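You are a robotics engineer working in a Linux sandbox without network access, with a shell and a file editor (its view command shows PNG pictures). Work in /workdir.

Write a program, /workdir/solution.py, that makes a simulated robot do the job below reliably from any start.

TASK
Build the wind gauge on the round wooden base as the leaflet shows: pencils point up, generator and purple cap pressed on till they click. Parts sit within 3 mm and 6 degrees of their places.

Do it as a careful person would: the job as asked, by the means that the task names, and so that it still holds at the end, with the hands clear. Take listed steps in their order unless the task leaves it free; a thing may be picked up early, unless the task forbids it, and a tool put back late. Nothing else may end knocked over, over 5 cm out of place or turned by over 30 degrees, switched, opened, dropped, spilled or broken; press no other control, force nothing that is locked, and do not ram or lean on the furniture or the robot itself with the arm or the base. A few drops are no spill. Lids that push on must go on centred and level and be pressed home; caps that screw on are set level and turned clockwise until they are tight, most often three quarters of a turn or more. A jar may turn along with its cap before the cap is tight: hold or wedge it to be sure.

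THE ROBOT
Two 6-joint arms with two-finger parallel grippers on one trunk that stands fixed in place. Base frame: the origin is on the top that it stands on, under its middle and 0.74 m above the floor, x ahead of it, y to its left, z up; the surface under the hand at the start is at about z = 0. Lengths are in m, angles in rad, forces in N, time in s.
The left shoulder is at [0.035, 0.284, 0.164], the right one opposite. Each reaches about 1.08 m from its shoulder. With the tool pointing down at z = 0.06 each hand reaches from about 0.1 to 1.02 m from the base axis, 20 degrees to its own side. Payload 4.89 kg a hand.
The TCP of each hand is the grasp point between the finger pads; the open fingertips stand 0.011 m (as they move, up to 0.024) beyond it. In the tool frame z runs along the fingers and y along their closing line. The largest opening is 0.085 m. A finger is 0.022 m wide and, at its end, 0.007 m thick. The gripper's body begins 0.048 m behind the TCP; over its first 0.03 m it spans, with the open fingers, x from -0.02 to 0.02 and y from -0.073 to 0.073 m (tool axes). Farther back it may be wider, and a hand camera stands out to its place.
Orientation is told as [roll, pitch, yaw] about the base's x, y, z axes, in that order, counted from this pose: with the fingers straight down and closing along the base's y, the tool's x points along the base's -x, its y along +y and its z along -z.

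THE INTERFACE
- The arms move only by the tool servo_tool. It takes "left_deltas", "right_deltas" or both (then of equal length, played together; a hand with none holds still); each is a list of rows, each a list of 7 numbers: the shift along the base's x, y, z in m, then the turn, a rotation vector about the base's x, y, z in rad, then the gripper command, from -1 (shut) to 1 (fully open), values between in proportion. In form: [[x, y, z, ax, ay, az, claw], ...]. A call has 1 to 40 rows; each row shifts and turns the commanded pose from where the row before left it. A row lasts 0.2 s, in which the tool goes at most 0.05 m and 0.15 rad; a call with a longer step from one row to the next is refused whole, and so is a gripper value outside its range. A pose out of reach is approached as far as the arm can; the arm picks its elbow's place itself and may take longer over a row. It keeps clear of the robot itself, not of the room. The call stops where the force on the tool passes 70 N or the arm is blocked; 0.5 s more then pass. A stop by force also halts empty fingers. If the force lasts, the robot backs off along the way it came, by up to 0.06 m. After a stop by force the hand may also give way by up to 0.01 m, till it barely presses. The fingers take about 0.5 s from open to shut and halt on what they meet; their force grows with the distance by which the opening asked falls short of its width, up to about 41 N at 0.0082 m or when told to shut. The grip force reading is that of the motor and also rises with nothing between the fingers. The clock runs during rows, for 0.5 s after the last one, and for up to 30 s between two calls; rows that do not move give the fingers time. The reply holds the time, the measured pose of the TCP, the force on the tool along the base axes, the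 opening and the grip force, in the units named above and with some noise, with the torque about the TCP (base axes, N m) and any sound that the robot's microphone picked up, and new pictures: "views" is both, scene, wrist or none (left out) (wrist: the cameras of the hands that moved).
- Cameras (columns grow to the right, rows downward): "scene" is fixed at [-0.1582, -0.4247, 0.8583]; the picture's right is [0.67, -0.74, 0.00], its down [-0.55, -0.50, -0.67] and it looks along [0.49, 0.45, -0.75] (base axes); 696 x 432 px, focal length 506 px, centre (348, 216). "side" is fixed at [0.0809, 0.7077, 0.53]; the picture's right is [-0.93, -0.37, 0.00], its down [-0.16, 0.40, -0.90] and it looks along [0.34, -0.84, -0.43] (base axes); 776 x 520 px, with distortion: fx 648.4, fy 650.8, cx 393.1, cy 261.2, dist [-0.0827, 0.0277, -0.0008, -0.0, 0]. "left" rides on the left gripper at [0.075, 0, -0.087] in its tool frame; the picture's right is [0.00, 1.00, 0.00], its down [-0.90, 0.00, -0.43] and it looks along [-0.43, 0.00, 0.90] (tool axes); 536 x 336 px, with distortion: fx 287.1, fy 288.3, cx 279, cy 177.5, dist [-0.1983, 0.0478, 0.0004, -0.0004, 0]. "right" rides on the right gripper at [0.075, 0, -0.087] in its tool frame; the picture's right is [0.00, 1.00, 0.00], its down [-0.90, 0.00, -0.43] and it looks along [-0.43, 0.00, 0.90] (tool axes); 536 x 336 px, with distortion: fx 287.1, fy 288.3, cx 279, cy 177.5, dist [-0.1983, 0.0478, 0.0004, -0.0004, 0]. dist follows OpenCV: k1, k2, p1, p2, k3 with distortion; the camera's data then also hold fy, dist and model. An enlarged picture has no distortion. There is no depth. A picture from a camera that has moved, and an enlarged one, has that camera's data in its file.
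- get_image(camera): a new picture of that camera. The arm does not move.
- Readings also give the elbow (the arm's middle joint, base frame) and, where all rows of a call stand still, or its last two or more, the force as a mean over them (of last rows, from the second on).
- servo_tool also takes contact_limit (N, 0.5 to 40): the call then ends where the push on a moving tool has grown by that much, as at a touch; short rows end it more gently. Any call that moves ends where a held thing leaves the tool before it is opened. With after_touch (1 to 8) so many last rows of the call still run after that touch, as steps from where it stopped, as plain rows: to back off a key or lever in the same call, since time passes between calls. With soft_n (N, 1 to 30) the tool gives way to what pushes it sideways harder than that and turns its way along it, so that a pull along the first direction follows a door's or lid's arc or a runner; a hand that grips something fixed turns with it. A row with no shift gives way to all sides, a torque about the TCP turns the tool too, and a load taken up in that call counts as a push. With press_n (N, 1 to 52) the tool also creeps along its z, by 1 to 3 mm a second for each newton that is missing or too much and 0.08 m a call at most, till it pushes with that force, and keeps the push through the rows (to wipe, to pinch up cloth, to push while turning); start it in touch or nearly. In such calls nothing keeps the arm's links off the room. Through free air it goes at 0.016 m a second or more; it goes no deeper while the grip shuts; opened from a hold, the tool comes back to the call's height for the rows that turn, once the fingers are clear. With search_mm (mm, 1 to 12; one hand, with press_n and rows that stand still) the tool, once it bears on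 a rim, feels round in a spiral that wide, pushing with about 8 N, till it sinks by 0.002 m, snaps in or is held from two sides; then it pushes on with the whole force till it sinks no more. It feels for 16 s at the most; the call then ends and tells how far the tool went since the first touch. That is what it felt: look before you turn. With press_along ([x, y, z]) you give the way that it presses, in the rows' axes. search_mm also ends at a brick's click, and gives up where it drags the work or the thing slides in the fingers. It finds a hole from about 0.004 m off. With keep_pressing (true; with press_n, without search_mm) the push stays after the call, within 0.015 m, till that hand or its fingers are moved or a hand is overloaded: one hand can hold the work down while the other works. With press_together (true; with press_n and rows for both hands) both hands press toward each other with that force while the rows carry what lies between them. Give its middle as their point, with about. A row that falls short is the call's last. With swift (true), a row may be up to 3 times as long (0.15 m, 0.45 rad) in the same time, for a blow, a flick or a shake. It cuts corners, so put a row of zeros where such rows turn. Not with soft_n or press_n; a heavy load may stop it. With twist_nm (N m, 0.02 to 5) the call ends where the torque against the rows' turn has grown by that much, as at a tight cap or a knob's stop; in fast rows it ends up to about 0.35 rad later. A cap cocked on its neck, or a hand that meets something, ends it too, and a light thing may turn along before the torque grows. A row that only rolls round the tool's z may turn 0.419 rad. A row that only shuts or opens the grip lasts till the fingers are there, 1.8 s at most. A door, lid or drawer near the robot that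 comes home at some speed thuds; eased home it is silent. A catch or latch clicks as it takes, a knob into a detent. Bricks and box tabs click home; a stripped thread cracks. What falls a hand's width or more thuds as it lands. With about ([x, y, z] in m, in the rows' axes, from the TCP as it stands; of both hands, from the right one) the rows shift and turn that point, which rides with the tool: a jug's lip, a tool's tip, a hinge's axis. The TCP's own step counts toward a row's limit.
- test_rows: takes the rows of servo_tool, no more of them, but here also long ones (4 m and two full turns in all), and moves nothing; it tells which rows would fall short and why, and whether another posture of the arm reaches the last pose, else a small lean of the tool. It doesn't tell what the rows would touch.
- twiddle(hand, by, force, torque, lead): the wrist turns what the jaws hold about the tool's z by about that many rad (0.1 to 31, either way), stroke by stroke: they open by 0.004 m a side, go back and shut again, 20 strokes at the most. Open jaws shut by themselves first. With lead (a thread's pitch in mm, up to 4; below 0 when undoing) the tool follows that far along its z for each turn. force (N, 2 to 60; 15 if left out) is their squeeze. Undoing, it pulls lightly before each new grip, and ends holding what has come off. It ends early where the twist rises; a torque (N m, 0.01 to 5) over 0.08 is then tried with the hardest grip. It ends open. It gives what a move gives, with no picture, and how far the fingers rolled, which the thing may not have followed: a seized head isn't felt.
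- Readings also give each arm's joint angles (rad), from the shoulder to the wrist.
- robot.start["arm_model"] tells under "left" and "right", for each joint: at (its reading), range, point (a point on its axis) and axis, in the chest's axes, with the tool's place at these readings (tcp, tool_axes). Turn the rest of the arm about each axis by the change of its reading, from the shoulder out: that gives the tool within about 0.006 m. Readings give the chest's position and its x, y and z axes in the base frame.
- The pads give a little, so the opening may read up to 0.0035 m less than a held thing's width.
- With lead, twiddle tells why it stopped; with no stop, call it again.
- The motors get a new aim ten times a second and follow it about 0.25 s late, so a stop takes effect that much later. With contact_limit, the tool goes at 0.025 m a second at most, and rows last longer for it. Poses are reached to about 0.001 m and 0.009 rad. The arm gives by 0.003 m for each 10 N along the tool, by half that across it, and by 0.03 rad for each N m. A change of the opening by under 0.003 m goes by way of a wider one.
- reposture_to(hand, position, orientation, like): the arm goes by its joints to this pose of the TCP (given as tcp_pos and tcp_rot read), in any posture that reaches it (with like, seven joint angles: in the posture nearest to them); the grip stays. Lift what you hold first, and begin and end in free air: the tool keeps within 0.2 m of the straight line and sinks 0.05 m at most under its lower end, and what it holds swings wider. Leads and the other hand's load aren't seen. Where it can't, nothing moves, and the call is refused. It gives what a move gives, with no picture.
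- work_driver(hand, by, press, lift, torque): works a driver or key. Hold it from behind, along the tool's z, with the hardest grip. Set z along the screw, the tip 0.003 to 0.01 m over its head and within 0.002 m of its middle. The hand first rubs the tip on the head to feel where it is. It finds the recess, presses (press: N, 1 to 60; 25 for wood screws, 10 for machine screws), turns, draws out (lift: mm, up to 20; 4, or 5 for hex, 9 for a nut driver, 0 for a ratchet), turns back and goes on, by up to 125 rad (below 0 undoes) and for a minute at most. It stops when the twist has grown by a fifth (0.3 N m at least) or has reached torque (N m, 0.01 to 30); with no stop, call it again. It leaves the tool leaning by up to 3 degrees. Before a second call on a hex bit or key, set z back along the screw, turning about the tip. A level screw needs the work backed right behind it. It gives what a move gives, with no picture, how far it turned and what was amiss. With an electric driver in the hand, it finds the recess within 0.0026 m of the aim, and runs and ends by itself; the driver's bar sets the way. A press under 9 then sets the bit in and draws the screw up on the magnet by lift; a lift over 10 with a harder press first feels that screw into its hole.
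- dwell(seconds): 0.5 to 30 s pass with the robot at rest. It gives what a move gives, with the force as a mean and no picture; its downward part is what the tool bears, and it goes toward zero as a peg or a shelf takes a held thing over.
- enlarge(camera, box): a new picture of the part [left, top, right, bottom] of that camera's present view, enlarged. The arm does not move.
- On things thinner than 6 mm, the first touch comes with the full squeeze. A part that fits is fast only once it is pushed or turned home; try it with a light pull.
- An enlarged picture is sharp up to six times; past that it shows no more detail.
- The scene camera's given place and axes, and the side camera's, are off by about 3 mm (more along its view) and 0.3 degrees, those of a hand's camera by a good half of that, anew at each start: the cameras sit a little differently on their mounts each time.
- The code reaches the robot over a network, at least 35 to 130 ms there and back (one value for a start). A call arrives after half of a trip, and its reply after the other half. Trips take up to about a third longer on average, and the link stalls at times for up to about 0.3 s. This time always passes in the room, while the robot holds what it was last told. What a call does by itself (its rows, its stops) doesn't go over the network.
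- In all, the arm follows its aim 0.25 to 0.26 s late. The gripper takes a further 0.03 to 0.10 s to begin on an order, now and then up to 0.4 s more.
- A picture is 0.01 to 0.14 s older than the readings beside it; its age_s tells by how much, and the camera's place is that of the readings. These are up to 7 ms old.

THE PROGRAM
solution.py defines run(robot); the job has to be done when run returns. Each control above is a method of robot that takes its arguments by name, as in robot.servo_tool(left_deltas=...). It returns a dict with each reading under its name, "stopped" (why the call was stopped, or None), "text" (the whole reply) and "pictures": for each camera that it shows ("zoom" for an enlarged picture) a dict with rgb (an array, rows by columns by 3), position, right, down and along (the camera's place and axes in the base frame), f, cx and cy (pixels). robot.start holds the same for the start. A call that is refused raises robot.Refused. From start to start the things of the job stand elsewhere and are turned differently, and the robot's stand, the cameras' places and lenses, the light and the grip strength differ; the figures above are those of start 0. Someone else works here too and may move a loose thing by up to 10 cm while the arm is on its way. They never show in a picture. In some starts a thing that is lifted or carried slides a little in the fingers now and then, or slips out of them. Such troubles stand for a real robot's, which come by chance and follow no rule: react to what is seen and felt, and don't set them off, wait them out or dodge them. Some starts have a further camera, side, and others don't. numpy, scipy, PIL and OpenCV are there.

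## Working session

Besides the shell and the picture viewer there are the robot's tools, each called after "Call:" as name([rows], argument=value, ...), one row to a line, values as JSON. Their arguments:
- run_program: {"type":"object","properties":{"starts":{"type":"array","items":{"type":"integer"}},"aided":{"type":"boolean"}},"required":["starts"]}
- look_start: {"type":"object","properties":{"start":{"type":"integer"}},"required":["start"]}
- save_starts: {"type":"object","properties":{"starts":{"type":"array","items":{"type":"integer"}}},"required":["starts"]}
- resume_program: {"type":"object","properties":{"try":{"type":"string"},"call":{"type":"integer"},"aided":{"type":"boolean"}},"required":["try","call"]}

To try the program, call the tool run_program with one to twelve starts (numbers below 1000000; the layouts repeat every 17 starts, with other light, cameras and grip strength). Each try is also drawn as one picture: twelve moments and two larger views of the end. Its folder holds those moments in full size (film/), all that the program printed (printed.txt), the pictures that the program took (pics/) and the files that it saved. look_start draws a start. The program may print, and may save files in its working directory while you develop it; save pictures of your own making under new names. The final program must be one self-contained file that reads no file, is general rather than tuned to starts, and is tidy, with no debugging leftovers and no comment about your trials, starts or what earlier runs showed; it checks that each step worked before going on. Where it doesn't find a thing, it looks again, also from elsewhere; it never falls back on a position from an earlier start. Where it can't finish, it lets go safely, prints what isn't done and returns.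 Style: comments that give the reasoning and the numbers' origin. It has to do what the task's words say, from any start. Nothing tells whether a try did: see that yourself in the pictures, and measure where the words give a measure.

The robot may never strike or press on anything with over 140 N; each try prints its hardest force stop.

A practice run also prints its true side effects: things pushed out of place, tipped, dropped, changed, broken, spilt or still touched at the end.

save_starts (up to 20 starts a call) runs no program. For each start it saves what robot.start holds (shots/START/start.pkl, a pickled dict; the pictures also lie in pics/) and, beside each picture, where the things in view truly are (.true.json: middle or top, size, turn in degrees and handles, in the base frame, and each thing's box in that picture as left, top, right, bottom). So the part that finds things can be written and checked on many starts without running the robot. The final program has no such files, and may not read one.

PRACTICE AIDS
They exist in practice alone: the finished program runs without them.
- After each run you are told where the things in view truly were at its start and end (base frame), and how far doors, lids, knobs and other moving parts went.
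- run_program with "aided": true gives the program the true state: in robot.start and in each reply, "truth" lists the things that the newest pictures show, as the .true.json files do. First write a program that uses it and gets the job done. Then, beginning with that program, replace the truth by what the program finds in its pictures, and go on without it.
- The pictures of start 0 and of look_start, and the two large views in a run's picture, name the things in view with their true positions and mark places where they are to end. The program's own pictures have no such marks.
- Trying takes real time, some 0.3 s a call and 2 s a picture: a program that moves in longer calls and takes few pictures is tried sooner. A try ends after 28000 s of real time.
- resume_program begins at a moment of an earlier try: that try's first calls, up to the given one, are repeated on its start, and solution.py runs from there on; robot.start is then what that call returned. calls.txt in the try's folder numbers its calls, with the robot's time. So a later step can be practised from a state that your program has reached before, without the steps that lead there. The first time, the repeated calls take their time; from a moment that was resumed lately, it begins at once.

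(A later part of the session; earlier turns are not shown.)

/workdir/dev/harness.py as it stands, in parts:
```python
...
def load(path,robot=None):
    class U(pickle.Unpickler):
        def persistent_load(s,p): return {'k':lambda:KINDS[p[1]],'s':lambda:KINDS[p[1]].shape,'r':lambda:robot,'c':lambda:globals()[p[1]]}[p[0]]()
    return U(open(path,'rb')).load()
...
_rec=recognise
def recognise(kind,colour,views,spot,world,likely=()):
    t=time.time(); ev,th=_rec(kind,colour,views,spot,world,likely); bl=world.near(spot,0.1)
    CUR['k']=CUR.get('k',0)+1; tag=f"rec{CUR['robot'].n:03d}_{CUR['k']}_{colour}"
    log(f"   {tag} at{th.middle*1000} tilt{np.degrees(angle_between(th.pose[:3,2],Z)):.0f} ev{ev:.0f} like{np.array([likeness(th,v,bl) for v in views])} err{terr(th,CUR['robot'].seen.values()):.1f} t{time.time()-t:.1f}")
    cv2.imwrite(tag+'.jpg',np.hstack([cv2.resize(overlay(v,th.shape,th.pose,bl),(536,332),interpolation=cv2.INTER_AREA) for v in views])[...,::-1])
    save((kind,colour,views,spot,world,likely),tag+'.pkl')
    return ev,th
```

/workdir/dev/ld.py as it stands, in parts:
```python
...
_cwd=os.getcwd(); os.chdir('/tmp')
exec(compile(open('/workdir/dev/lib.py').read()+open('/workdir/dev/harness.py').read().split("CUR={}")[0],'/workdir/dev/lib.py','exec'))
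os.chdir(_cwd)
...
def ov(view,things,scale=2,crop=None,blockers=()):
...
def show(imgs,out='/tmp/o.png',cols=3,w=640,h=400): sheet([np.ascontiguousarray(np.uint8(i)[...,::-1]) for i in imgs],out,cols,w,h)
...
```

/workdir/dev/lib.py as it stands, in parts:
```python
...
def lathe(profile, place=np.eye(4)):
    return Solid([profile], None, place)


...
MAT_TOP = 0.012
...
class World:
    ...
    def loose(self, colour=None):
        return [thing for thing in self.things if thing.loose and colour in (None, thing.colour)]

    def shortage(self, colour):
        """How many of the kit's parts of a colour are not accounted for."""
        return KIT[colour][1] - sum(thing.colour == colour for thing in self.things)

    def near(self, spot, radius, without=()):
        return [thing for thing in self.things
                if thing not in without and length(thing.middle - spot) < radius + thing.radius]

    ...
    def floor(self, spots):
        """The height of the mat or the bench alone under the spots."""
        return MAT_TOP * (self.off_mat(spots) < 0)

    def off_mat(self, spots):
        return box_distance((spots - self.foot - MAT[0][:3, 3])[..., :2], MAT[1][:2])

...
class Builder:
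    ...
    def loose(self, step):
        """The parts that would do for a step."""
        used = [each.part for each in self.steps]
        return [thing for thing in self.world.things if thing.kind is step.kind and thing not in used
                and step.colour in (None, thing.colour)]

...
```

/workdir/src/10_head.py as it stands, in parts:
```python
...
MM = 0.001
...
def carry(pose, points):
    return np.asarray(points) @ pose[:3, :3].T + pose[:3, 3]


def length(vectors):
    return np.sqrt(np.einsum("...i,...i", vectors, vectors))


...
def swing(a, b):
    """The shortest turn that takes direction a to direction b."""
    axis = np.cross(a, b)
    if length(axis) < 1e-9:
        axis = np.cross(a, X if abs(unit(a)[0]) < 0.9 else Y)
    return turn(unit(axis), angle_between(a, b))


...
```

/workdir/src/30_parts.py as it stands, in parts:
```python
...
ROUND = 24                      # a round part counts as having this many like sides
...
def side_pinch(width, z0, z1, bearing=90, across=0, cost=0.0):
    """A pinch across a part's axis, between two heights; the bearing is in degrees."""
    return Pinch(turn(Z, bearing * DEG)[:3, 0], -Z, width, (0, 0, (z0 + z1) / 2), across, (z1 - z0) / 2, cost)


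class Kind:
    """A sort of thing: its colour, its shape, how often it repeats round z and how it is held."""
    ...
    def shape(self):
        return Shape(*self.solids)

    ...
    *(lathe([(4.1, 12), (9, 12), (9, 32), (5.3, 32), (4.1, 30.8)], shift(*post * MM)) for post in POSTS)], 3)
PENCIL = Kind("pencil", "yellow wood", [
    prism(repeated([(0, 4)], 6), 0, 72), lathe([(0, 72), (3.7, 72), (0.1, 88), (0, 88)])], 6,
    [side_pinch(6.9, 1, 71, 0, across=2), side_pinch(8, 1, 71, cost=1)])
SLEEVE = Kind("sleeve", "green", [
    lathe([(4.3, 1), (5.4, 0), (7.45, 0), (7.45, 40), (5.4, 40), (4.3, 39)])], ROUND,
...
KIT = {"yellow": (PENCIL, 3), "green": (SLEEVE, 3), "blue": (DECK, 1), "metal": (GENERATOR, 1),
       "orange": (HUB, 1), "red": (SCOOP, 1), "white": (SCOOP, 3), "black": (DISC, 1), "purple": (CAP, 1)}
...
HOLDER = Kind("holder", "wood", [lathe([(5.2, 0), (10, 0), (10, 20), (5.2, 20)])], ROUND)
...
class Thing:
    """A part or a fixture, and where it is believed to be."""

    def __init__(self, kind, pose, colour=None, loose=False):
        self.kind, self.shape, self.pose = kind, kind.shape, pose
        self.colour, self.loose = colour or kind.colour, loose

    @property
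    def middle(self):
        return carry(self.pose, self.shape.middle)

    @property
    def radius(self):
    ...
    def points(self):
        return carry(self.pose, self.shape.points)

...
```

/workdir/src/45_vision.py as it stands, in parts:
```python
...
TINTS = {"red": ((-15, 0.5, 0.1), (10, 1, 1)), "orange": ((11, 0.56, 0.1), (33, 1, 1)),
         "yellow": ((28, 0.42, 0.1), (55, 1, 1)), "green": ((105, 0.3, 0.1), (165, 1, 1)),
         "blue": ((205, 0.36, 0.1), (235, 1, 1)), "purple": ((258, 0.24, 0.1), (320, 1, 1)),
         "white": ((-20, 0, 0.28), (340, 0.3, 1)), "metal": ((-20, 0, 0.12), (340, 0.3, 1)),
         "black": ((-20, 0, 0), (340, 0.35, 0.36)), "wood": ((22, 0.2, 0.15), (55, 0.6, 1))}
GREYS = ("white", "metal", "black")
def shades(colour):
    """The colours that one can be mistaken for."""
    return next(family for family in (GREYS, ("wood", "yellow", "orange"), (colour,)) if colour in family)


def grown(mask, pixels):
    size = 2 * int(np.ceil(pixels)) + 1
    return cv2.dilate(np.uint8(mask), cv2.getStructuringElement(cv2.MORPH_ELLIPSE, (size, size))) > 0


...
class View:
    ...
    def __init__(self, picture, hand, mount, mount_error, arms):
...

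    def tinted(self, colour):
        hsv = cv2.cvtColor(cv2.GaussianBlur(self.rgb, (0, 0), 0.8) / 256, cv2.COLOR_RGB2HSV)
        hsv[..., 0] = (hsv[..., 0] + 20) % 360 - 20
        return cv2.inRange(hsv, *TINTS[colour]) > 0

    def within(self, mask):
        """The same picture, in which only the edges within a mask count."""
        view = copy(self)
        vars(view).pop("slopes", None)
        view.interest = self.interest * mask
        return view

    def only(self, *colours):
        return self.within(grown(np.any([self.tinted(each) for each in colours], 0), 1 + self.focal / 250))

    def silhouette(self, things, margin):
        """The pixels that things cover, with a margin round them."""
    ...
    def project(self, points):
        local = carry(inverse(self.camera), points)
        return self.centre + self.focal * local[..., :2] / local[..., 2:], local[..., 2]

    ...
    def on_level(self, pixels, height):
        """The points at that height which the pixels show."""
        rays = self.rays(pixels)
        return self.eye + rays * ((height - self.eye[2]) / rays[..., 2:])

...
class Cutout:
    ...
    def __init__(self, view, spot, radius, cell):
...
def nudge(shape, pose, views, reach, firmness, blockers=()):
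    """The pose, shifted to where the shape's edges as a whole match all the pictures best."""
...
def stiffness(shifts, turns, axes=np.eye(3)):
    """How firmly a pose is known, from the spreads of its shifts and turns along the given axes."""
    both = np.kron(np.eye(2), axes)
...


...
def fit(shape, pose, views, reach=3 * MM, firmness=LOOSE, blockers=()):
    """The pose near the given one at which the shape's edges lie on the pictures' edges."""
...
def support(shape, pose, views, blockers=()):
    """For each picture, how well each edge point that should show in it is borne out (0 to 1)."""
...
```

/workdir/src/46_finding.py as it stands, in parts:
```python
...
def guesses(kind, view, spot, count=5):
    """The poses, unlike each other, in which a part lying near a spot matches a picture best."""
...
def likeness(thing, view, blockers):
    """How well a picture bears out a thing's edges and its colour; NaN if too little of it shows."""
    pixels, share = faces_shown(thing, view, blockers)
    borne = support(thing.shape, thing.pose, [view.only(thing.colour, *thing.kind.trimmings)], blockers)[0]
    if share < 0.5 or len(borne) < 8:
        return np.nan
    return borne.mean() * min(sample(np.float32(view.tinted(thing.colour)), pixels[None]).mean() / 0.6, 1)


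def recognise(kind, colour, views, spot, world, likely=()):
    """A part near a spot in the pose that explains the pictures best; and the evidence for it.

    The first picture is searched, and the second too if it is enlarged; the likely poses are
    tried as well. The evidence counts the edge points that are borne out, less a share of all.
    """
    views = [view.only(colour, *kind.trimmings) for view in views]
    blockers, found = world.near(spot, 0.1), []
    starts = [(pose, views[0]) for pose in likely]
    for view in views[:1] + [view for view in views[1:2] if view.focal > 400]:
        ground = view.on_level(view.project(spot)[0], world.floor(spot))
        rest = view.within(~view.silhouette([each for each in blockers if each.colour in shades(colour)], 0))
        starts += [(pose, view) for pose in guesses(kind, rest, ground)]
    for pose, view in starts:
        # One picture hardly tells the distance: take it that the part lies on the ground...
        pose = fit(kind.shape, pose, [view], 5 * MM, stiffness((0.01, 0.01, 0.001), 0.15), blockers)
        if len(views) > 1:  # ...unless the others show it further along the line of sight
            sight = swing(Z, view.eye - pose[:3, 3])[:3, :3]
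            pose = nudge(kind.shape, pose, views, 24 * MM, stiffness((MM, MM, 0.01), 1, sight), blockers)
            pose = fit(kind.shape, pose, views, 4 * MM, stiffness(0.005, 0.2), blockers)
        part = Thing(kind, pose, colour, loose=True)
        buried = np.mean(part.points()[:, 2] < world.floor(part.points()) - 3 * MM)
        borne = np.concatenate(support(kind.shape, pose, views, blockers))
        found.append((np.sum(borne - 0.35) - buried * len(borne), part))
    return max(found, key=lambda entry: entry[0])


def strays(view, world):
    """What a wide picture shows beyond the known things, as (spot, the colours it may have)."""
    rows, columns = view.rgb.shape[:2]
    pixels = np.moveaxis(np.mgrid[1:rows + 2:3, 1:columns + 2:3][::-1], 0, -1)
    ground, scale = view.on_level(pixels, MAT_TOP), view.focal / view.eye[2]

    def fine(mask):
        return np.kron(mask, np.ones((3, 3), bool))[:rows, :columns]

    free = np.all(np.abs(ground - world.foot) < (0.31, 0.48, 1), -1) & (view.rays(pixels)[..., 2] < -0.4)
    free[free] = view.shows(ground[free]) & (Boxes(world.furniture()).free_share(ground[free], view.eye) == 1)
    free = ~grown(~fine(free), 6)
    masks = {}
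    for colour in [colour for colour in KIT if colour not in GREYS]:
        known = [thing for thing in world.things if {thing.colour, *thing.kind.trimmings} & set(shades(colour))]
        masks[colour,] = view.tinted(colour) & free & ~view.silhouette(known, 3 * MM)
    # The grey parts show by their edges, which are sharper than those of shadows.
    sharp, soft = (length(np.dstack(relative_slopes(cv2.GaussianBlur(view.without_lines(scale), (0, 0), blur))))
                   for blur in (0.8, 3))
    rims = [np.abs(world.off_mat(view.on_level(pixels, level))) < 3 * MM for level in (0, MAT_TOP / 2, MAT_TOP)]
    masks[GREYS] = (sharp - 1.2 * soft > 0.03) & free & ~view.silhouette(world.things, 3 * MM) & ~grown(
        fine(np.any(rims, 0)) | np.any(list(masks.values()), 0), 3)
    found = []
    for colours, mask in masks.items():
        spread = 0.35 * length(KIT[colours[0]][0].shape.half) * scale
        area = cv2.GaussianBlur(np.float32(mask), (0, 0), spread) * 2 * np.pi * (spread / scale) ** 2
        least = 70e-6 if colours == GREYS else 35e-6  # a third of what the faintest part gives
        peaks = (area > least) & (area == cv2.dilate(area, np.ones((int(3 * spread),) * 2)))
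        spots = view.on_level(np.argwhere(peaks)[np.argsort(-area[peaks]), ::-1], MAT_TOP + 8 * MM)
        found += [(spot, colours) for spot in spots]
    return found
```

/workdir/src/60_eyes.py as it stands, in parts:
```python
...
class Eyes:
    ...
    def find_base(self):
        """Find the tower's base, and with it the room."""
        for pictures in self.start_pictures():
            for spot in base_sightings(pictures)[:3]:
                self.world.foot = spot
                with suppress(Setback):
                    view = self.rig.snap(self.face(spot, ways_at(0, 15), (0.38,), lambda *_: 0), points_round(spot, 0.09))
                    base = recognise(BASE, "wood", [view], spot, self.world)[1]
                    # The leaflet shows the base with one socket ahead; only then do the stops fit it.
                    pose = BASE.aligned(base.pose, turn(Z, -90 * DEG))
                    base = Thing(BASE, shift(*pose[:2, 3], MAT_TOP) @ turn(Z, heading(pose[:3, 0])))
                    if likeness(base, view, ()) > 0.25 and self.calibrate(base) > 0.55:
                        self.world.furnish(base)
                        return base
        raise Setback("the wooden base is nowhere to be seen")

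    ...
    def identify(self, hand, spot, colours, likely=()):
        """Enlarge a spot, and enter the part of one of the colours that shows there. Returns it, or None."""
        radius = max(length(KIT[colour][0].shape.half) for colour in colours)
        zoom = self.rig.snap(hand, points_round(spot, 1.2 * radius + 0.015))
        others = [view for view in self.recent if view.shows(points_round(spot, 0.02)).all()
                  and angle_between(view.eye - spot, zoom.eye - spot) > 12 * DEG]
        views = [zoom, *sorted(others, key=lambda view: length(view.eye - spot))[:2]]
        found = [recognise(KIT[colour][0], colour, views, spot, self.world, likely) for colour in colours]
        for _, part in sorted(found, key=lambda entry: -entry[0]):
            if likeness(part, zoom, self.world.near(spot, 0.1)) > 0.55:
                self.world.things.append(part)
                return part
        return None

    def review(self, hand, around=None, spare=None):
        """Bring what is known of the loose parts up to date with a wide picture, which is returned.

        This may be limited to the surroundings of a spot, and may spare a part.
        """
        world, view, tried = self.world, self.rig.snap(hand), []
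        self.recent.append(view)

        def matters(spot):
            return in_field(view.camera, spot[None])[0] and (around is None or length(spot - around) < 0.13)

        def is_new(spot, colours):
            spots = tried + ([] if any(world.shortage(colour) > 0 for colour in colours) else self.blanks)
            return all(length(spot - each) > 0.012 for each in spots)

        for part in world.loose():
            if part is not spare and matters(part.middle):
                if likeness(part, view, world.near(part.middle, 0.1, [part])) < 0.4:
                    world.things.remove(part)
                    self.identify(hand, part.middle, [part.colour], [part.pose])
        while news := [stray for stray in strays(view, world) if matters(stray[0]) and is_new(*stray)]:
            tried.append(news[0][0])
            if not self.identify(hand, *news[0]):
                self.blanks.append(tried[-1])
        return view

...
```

View /tmp/o.png

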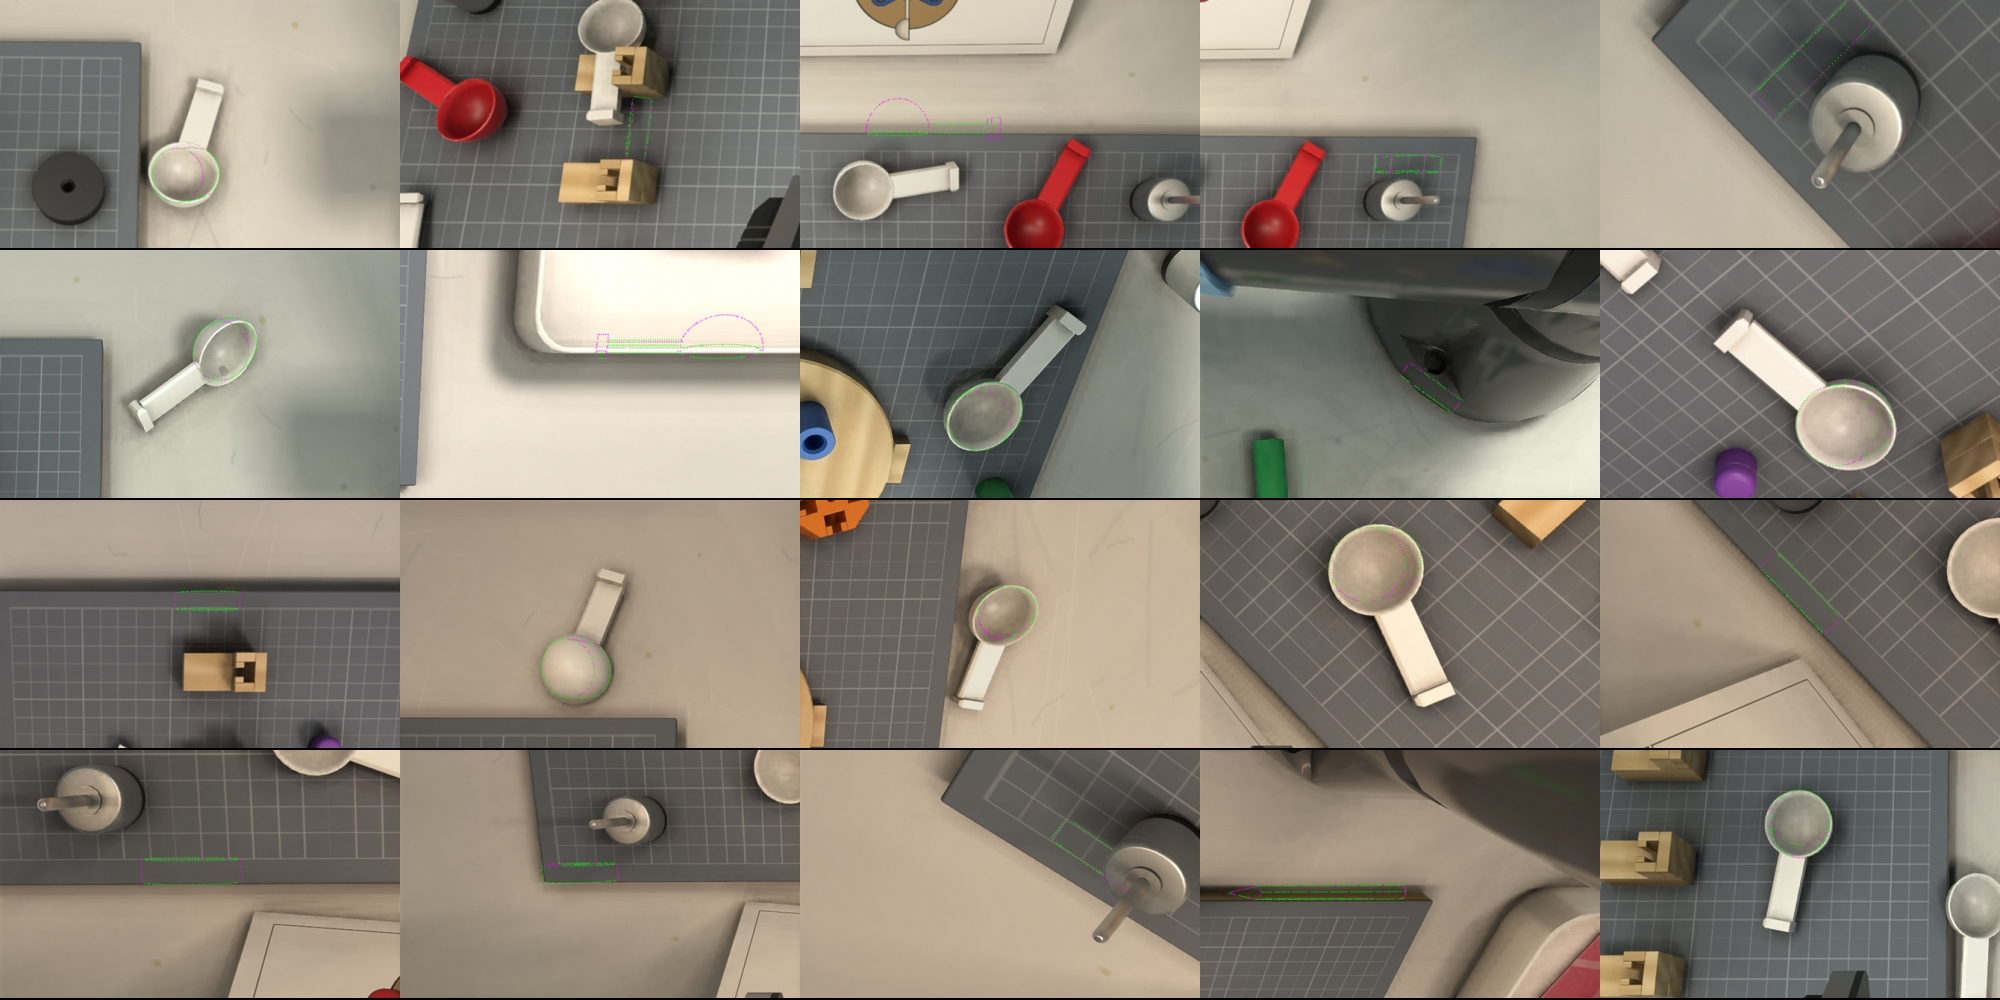

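```bash
cd /workdir && python - <<'EOF'
p='src/30_parts.py'; s=open(p).read()
a=s.index('PENCIL = Kind('); b=s.index('SLEEVE = Kind(')
s=s[:a]+'''# A pencil is 6.9 across its flats and 8 across its corners; it turns by itself to suit the pads.
PENCIL = Kind("pencil", "yellow wood", [
    lathe([(0, 0), (3.75, 0), (3.75, 72), (0.1, 88), (0, 88)])], ROUND, [side_pinch(7.4, 1, 71, across=2)])
'''+s[b:]
s=s.replace('''    def __init__(self, kind, pose, colour=None, loose=False):
        self.kind, self.shape, self.pose = kind, kind.shape, pose
        self.colour, self.loose = colour or kind.colour, loose
''','''    def __init__(self, kind, pose, colour=None, loose=False):
        self.kind, self.shape, self.pose = kind, kind.shape, pose
        self.colour, self.loose = colour or kind.colour, loose
        self.evidence = 0.0  # on which it was recognised

    @property
    def colours(self):
        return self.colour, *self.kind.trimmings
''')
open(p,'w').write(s)

p='src/45_vision.py'; s=open(p).read()
s=s.replace('''    def tinted(self, colour):''','''    def tinted(self, colours):''')
s=s.replace("return cv2.inRange(hsv, *TINTS[colour]) > 0","return np.any([cv2.inRange(hsv, *TINTS[colour]) for colour in colours], 0)")
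s=s.replace('''    def only(self, *colours):
        return self.within(grown(np.any([self.tinted(each) for each in colours], 0), 1 + self.focal / 250))
''','''    def only(self, colours):
        return self.within(grown(self.tinted(colours), 1 + self.focal / 250))
''')
open(p,'w').write(s)

p='src/46_finding.py'; s=open(p).read()
s=s.replace("[view.only(thing.colour, *thing.kind.trimmings)]","[view.only(thing.colours)]").replace("view.tinted(thing.colour)","view.tinted(thing.colours)")
a=s.index("def recognise("); b=s.index("def strays(")
s=s[:a]+'''def recognise(kind, colour, views, spot, world, likely=()):
    """The part near a spot, in the pose that explains the pictures best.

    The first picture is searched, and the second too if it is enlarged; the likely poses are
    tried as well. The evidence counts the edge points that are borne out, less a share of all.
    """
    views = [view.only([colour, *kind.trimmings]) for view in views]
    blockers = world.near(spot, 0.1)

    def weighed(pose, seen_in):
        part = Thing(kind, pose, colour, loose=True)
        buried = np.mean(part.points()[:, 2] < world.floor(part.points()) - 3 * MM)
        part.evidence = np.sum(np.concatenate(support(kind.shape, pose, seen_in, blockers)) - 0.35 - buried)
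        return part

    found = [weighed(fit(kind.shape, pose, views, 4 * MM, stiffness((3 * MM, 3 * MM, MM), 0.05), blockers), views)
             for pose in likely]
    for view in views[:1] + [view for view in views[1:2] if view.focal > 400]:
        # One picture hardly tells the distance: take it that the part lies on the ground...
        ground = view.on_level(view.project(spot)[0], world.floor(spot))
        rest = view.within(~view.silhouette([each for each in blockers if each.colour in shades(colour)], 0))
        parts = [weighed(fit(kind.shape, pose, [view], 5 * MM, stiffness((0.01, 0.01, MM), 0.15), blockers), [view])
                 for pose in guesses(kind, rest, ground)]
        for rank, part in enumerate(sorted(parts, key=lambda part: -part.evidence)[:3]):
            if len(views) == 1 or part.evidence < 10:
                found += [weighed(part.pose, views)] if rank == 0 else []
                break
            # ...unless the others show it further along the line of sight.
            sight = swing(Z, view.eye - part.middle)[:3, :3]
            pose = nudge(kind.shape, part.pose, views, 24 * MM, stiffness((MM, MM, 0.01), 1, sight), blockers)
            found.append(weighed(fit(kind.shape, pose, views, 4 * MM, stiffness(0.005, 0.2), blockers), views))
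    return max(found, key=lambda part: part.evidence)


'''+s[b:]
s=s.replace("if {thing.colour, *thing.kind.trimmings} & set(shades(colour))]","if set(thing.colours) & set(shades(colour))]").replace("view.tinted(colour) & free","view.tinted([colour]) & free")
s=s.replace('''    rims = [np.abs(world.off_mat(view.on_level(pixels, level))) < 3 * MM for level in (0, MAT_TOP / 2, MAT_TOP)]
''','').replace('''    masks = {}
''','''    rims = [np.abs(world.off_mat(view.on_level(pixels, level))) < 3 * MM for level in (0, MAT_TOP / 2, MAT_TOP)]
    rim, masks = grown(fine(np.any(rims, 0)), 2), {}
''').replace('''    # The grey parts show by''','''    masks["yellow",] &= ~rim  # the mat lies on a wooden board
    # The grey parts show by''').replace('''~grown(
        fine(np.any(rims, 0)) | np.any(list(masks.values()), 0), 3)''','''~grown(
        np.any(list(masks.values()), 0), 3) & ~rim''')
open(p,'w').write(s)

p='src/60_eyes.py'; s=open(p).read()
s=s.replace("spot, self.world)[1]","spot, self.world)")
a=s.index("        found = [recognise(KIT[colour][0]"); b=s.index("    def review(")
s=s[:a]+'''        found = [recognise(KIT[colour][0], colour, views, spot, world, likely) for colour in colours]
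        for part in sorted(found, key=lambda part: -part.evidence):
            twins = [twin for twin in world.loose(part.colour)
                     if length(twin.middle - part.middle) < 1.8 * part.shape.half.min()]
            if twins:  # it was known already, but its pose left some of it unexplained
                world.things.remove(twins[0])
                part = recognise(part.kind, part.colour, views, part.middle, world, [part.pose, twins[0].pose])
            # The mat's lines and rim can pass for a grey part, with evidence of up to about 70.
            needed = 0 if part.colour not in GREYS else 40 if world.shortage(part.colour) > 0 else 75
            if twins or part.evidence > needed and likeness(part, zoom, world.near(spot, 0.1)) > 0.55:
                weakest = min(world.loose(part.colour), key=lambda each: each.evidence, default=part)
                if world.shortage(part.colour) <= 0 and weakest.evidence < needed:
                    world.things.remove(weakest)
                world.things.append(part)
                return part
        return None

'''+s[b:]
s=s.replace('''        radius = max(length(KIT[colour][0].shape.half) for colour in colours)
''','''        world, radius = self.world, max(length(KIT[colour][0].shape.half) for colour in colours)
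''')
open(p,'w').write(s)
p='dev/harness.py'; s=open(p).read()
s=s.replace("ev,th=_rec(kind,colour,views,spot,world,likely);","th=_rec(kind,colour,views,spot,world,likely); ev=th.evidence;").replace("    return ev,th\n","    return th\n")
open(p,'w').write(s)
EOF
cat > dev/e_rec.py <<'EOF'
from ld import *
import re
run,col=sys.argv[1:3]; ims=[]; rows=[]
for f in sorted(glob.glob(f'runs/{run}_*/rec*_{col}.pkl')):
    kind,colour,views,spot,world,likely=load(f); t=time.time()
    th=recognise(kind,colour,views,spot,world,likely); bl=world.near(spot,0.1)
    e=min(length(th.middle-carry(x.pose,(0,0,0.044))) for x in world.things if x.kind is HOLDER)*1000
    L=np.array([likeness(th,v,bl) for v in views])
    rows.append((e,L[0]))
    if e>3 or not L[0]>0.55: print(f[9:],len(likely),'e%.1f ev%.0f'%(e,th.evidence),L); ims.append(ov(views[0],[(th.shape,th.pose)],blockers=bl))
print(len(rows),np.nanpercentile(rows,[10,50,90],axis=0).T)
show(ims[:15],cols=5,w=400,h=250)
EOF
dev/build.sh; dev/py dev/e_rec.py 018 yellow
```

```text
start1/rec123_78_yellow.pkl 0 e5.3 ev24 [0.83 0.33]
start1/rec125_80_yellow.pkl 0 e6.5 ev4 [0.63 0.06  nan]
start1/rec146_85_yellow.pkl 1 e6.0 ev27 [0.83]
start1/rec147_86_yellow.pkl 0 e6.2 ev32 [0.87]
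start1/rec152_90_yellow.pkl 0 e4.0 ev29 [0.87]
start1/rec171_103_yellow.pkl 0 e12.5 ev32 [0.85 0.37]
start1/rec172_104_yellow.pkl 0 e3.3 ev48 [0.85 0.62  nan]
start13/rec042_6_yellow.pkl 1 e0.6 ev7 [0.52]
start13/rec074_43_yellow.pkl 0 e100.1 ev16 [0.47 0.09 0.  ]
start13/rec136_75_yellow.pkl 0 e207.3 ev37 [0.68 0.14]
start13/rec137_76_yellow.pkl 0 e182.4 ev57 [0.82 0.25]
start13/rec138_77_yellow.pkl 0 e119.7 ev75 [0.79 0.41]
start15/rec131_70_yellow.pkl 0 e10.9 ev18 [0.8  0.16 0.05]
start15/rec132_71_yellow.pkl 0 e7.5 ev16 [0.76 0.18]
start15/rec133_72_yellow.pkl 0 e4.9 ev25 [0.79 0.06 0.31]
start15/rec140_73_yellow.pkl 0 e7.9 ev47 [0.85]
start15/rec153_86_yellow.pkl 1 e8.7 ev3 [0.78 0.07]
start15/rec155_88_yellow.pkl 0 e15.9 ev3 [0.63 0.01]
start15/rec174_99_yellow.pkl 0 e10.3 ev27 [0.81 0.01 0.  ]
start3/rec087_46_yellow.pkl 0 e8.8 ev37 [0.87]
start4/rec092_59_yellow.pkl 0 e7.4 ev20 [0.77]
start4/rec114_71_yellow.pkl 0 e13.8 ev20 [0.69 0.05]
start4/rec115_72_yellow.pkl 0 e5.0 ev27 [0.69 0.38 0.58]
start4/rec130_77_yellow.pkl 0 e8.8 ev14 [0.64 0.12]
start6/rec152_90_yellow.pkl 0 e6.0 ev32 [0.82]
start6/rec157_94_yellow.pkl 0 e4.6 ev24 [0.81]
start6/rec180_109_yellow.pkl 0 e13.0 ev36 [0.86 0.06]
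start6/rec181_110_yellow.pkl 0 e7.8 ev24 [0.83 0.14 0.41]
51 [[ 0.61  3.99 13.79]
 [ 0.63  0.77  0.85]]
```

View /tmp/o.png

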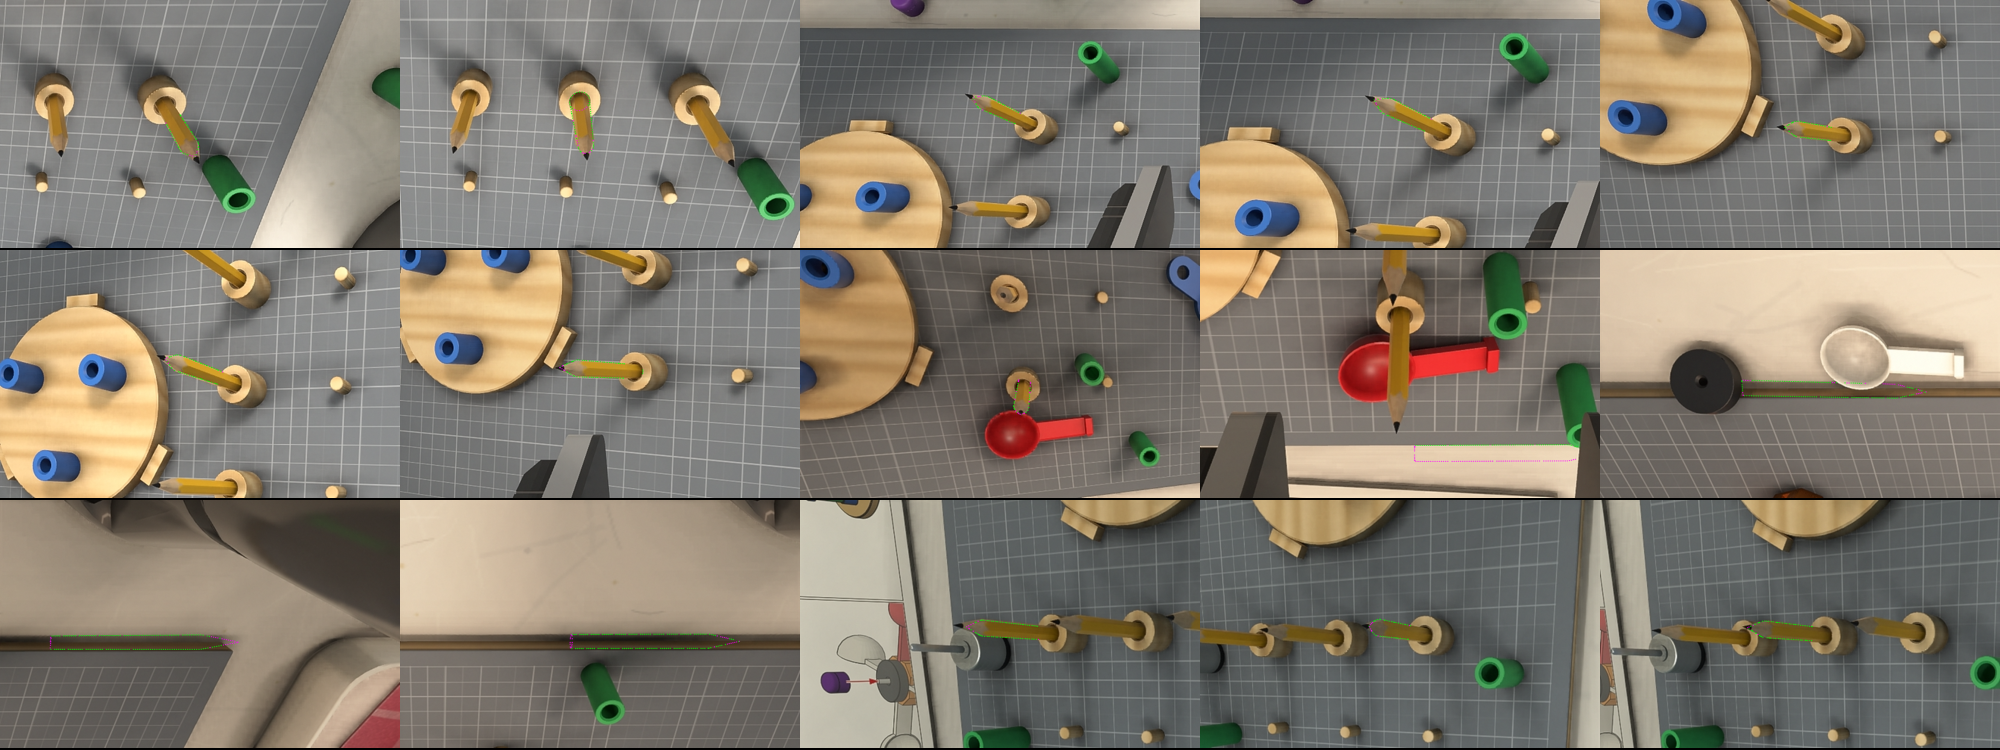

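```bash
cd /workdir && ls -la src dev && wc -l src/*.py && cat dev/build.sh
```

```text
dev:
total 229496
drwxr-xr-x 2 agent agent     4096 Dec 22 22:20 .
drwxr-xr-x 8 agent agent     4096 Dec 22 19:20 ..
-rw-r--r-- 1 agent agent     1195 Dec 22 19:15 aid.py
-rw-r--r-- 1 agent agent      414 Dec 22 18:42 anlog.py
-rw-r--r-- 1 agent agent     2260 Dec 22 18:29 base.py
-rwxr-xr-x 1 agent agent      213 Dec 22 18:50 build.sh
-rw-r--r-- 1 agent agent     2861 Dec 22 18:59 dimfit.py
-rw-r--r-- 1 agent agent     1671 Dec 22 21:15 e_col.py
-rw-r--r-- 1 agent agent     1814 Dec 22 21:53 e_id.py
-rw-r--r-- 1 agent agent     1062 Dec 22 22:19 e_log.py
-rw-r--r-- 1 agent agent      687 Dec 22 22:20 e_rec.py
-rw-r--r-- 1 agent agent     1169 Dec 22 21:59 e_st.py
-rw-r--r-- 1 agent agent      358 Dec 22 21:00 e_v1.py
-rw-r--r-- 1 agent agent      195 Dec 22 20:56 e_v2.py
-rw-r--r-- 1 agent agent      527 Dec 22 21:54 e_v3.py
-rw-r--r-- 1 agent agent      400 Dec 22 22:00 e_v4.py
-rw-r--r-- 1 agent agent      457 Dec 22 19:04 err10.pkl
-rw-r--r-- 1 agent agent     5580 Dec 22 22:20 harness.py
-rw-r--r-- 1 agent agent     1243 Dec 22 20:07 ld.py
-rw-r--r-- 1 agent agent   111583 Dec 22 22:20 lib.py
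-rw-r--r-- 1 agent agent     2174 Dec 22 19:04 makers.py
-rw-r--r-- 1 agent agent     1599 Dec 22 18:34 meas.py
-rwxr-xr-x 1 agent agent      119 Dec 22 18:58 py
-rw-r--r-- 1 agent agent      742 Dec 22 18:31 sheet.py
-rw-r--r-- 1 agent agent 17189599 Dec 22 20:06 survey1.pkl
-rw-r--r-- 1 agent agent 17726643 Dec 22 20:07 survey10.pkl
-rw-r--r-- 1 agent agent 20411641 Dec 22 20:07 survey11.pkl
-rw-r--r-- 1 agent agent 17726613 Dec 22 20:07 survey12.pkl
-rw-r--r-- 1 agent agent 19874801 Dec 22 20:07 survey14.pkl
-rw-r--r-- 1 agent agent 17726610 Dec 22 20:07 survey15.pkl
-rw-r--r-- 1 agent agent 17189997 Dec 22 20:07 survey16.pkl
-rw-r--r-- 1 agent agent 17726263 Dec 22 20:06 survey2.pkl
-rw-r--r-- 1 agent agent 17726224 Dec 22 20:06 survey4.pkl
-rw-r--r-- 1 agent agent 17189816 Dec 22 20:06 survey5.pkl
-rw-r--r-- 1 agent agent 18801126 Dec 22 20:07 survey6.pkl
-rw-r--r-- 1 agent agent 16652953 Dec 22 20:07 survey7.pkl
-rw-r--r-- 1 agent agent 18800902 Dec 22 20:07 survey8.pkl
-rw-r--r-- 1 agent agent     1036 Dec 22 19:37 t_aid.py
-rw-r--r-- 1 agent agent     2232 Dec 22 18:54 t_collect.py
-rw-r--r-- 1 agent agent     3085 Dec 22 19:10 t_ctl.py
-rw-r--r-- 1 agent agent     1522 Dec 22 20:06 t_probe.py
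-rw-r--r-- 1 agent agent     1756 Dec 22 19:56 t_survey.py
-rw-r--r-- 1 agent agent      775 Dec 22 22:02 t_survey2.py

src:
total 140
drwxr-xr-x 2 agent agent  4096 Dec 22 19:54 .
drwxr-xr-x 8 agent agent  4096 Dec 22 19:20 ..
-rw-r--r-- 1 agent agent  3449 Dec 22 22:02 10_head.py
-rw-r--r-- 1 agent agent  9773 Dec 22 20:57 20_shapes.py
-rw-r--r-- 1 agent agent  7319 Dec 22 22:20 30_parts.py
-rw-r--r-- 1 agent agent  8430 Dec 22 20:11 40_arms.py
-rw-r--r-- 1 agent agent 17785 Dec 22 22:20 45_vision.py
-rw-r--r-- 1 agent agent 10290 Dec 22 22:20 46_finding.py
-rw-r--r-- 1 agent agent  6455 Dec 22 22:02 48_room.py
-rw-r--r-- 1 agent agent 17047 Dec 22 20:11 50_rig.py
-rw-r--r-- 1 agent agent 10522 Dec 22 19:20 55_grips.py
-rw-r--r-- 1 agent agent 11402 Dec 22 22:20 60_eyes.py
-rw-r--r-- 1 agent agent  9111 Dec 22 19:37 70_work.py
   111 src/10_head.py
   192 src/20_shapes.py
   148 src/30_parts.py
   161 src/40_arms.py
   332 src/45_vision.py
   186 src/46_finding.py
   132 src/48_room.py
   321 src/50_rig.py
   212 src/55_grips.py
   208 src/60_eyes.py
   198 src/70_work.py
  2201 total
#!/bin/bash
# usage: build.sh [dev tail]  -> solution.py ; also lib.py (importable)
cd /workdir; cat src/*.py > dev/lib.py
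if [ -n "$1" ]; then cat src/*.py "$@" > solution.py; else cat src/*.py > solution.py; fi
```

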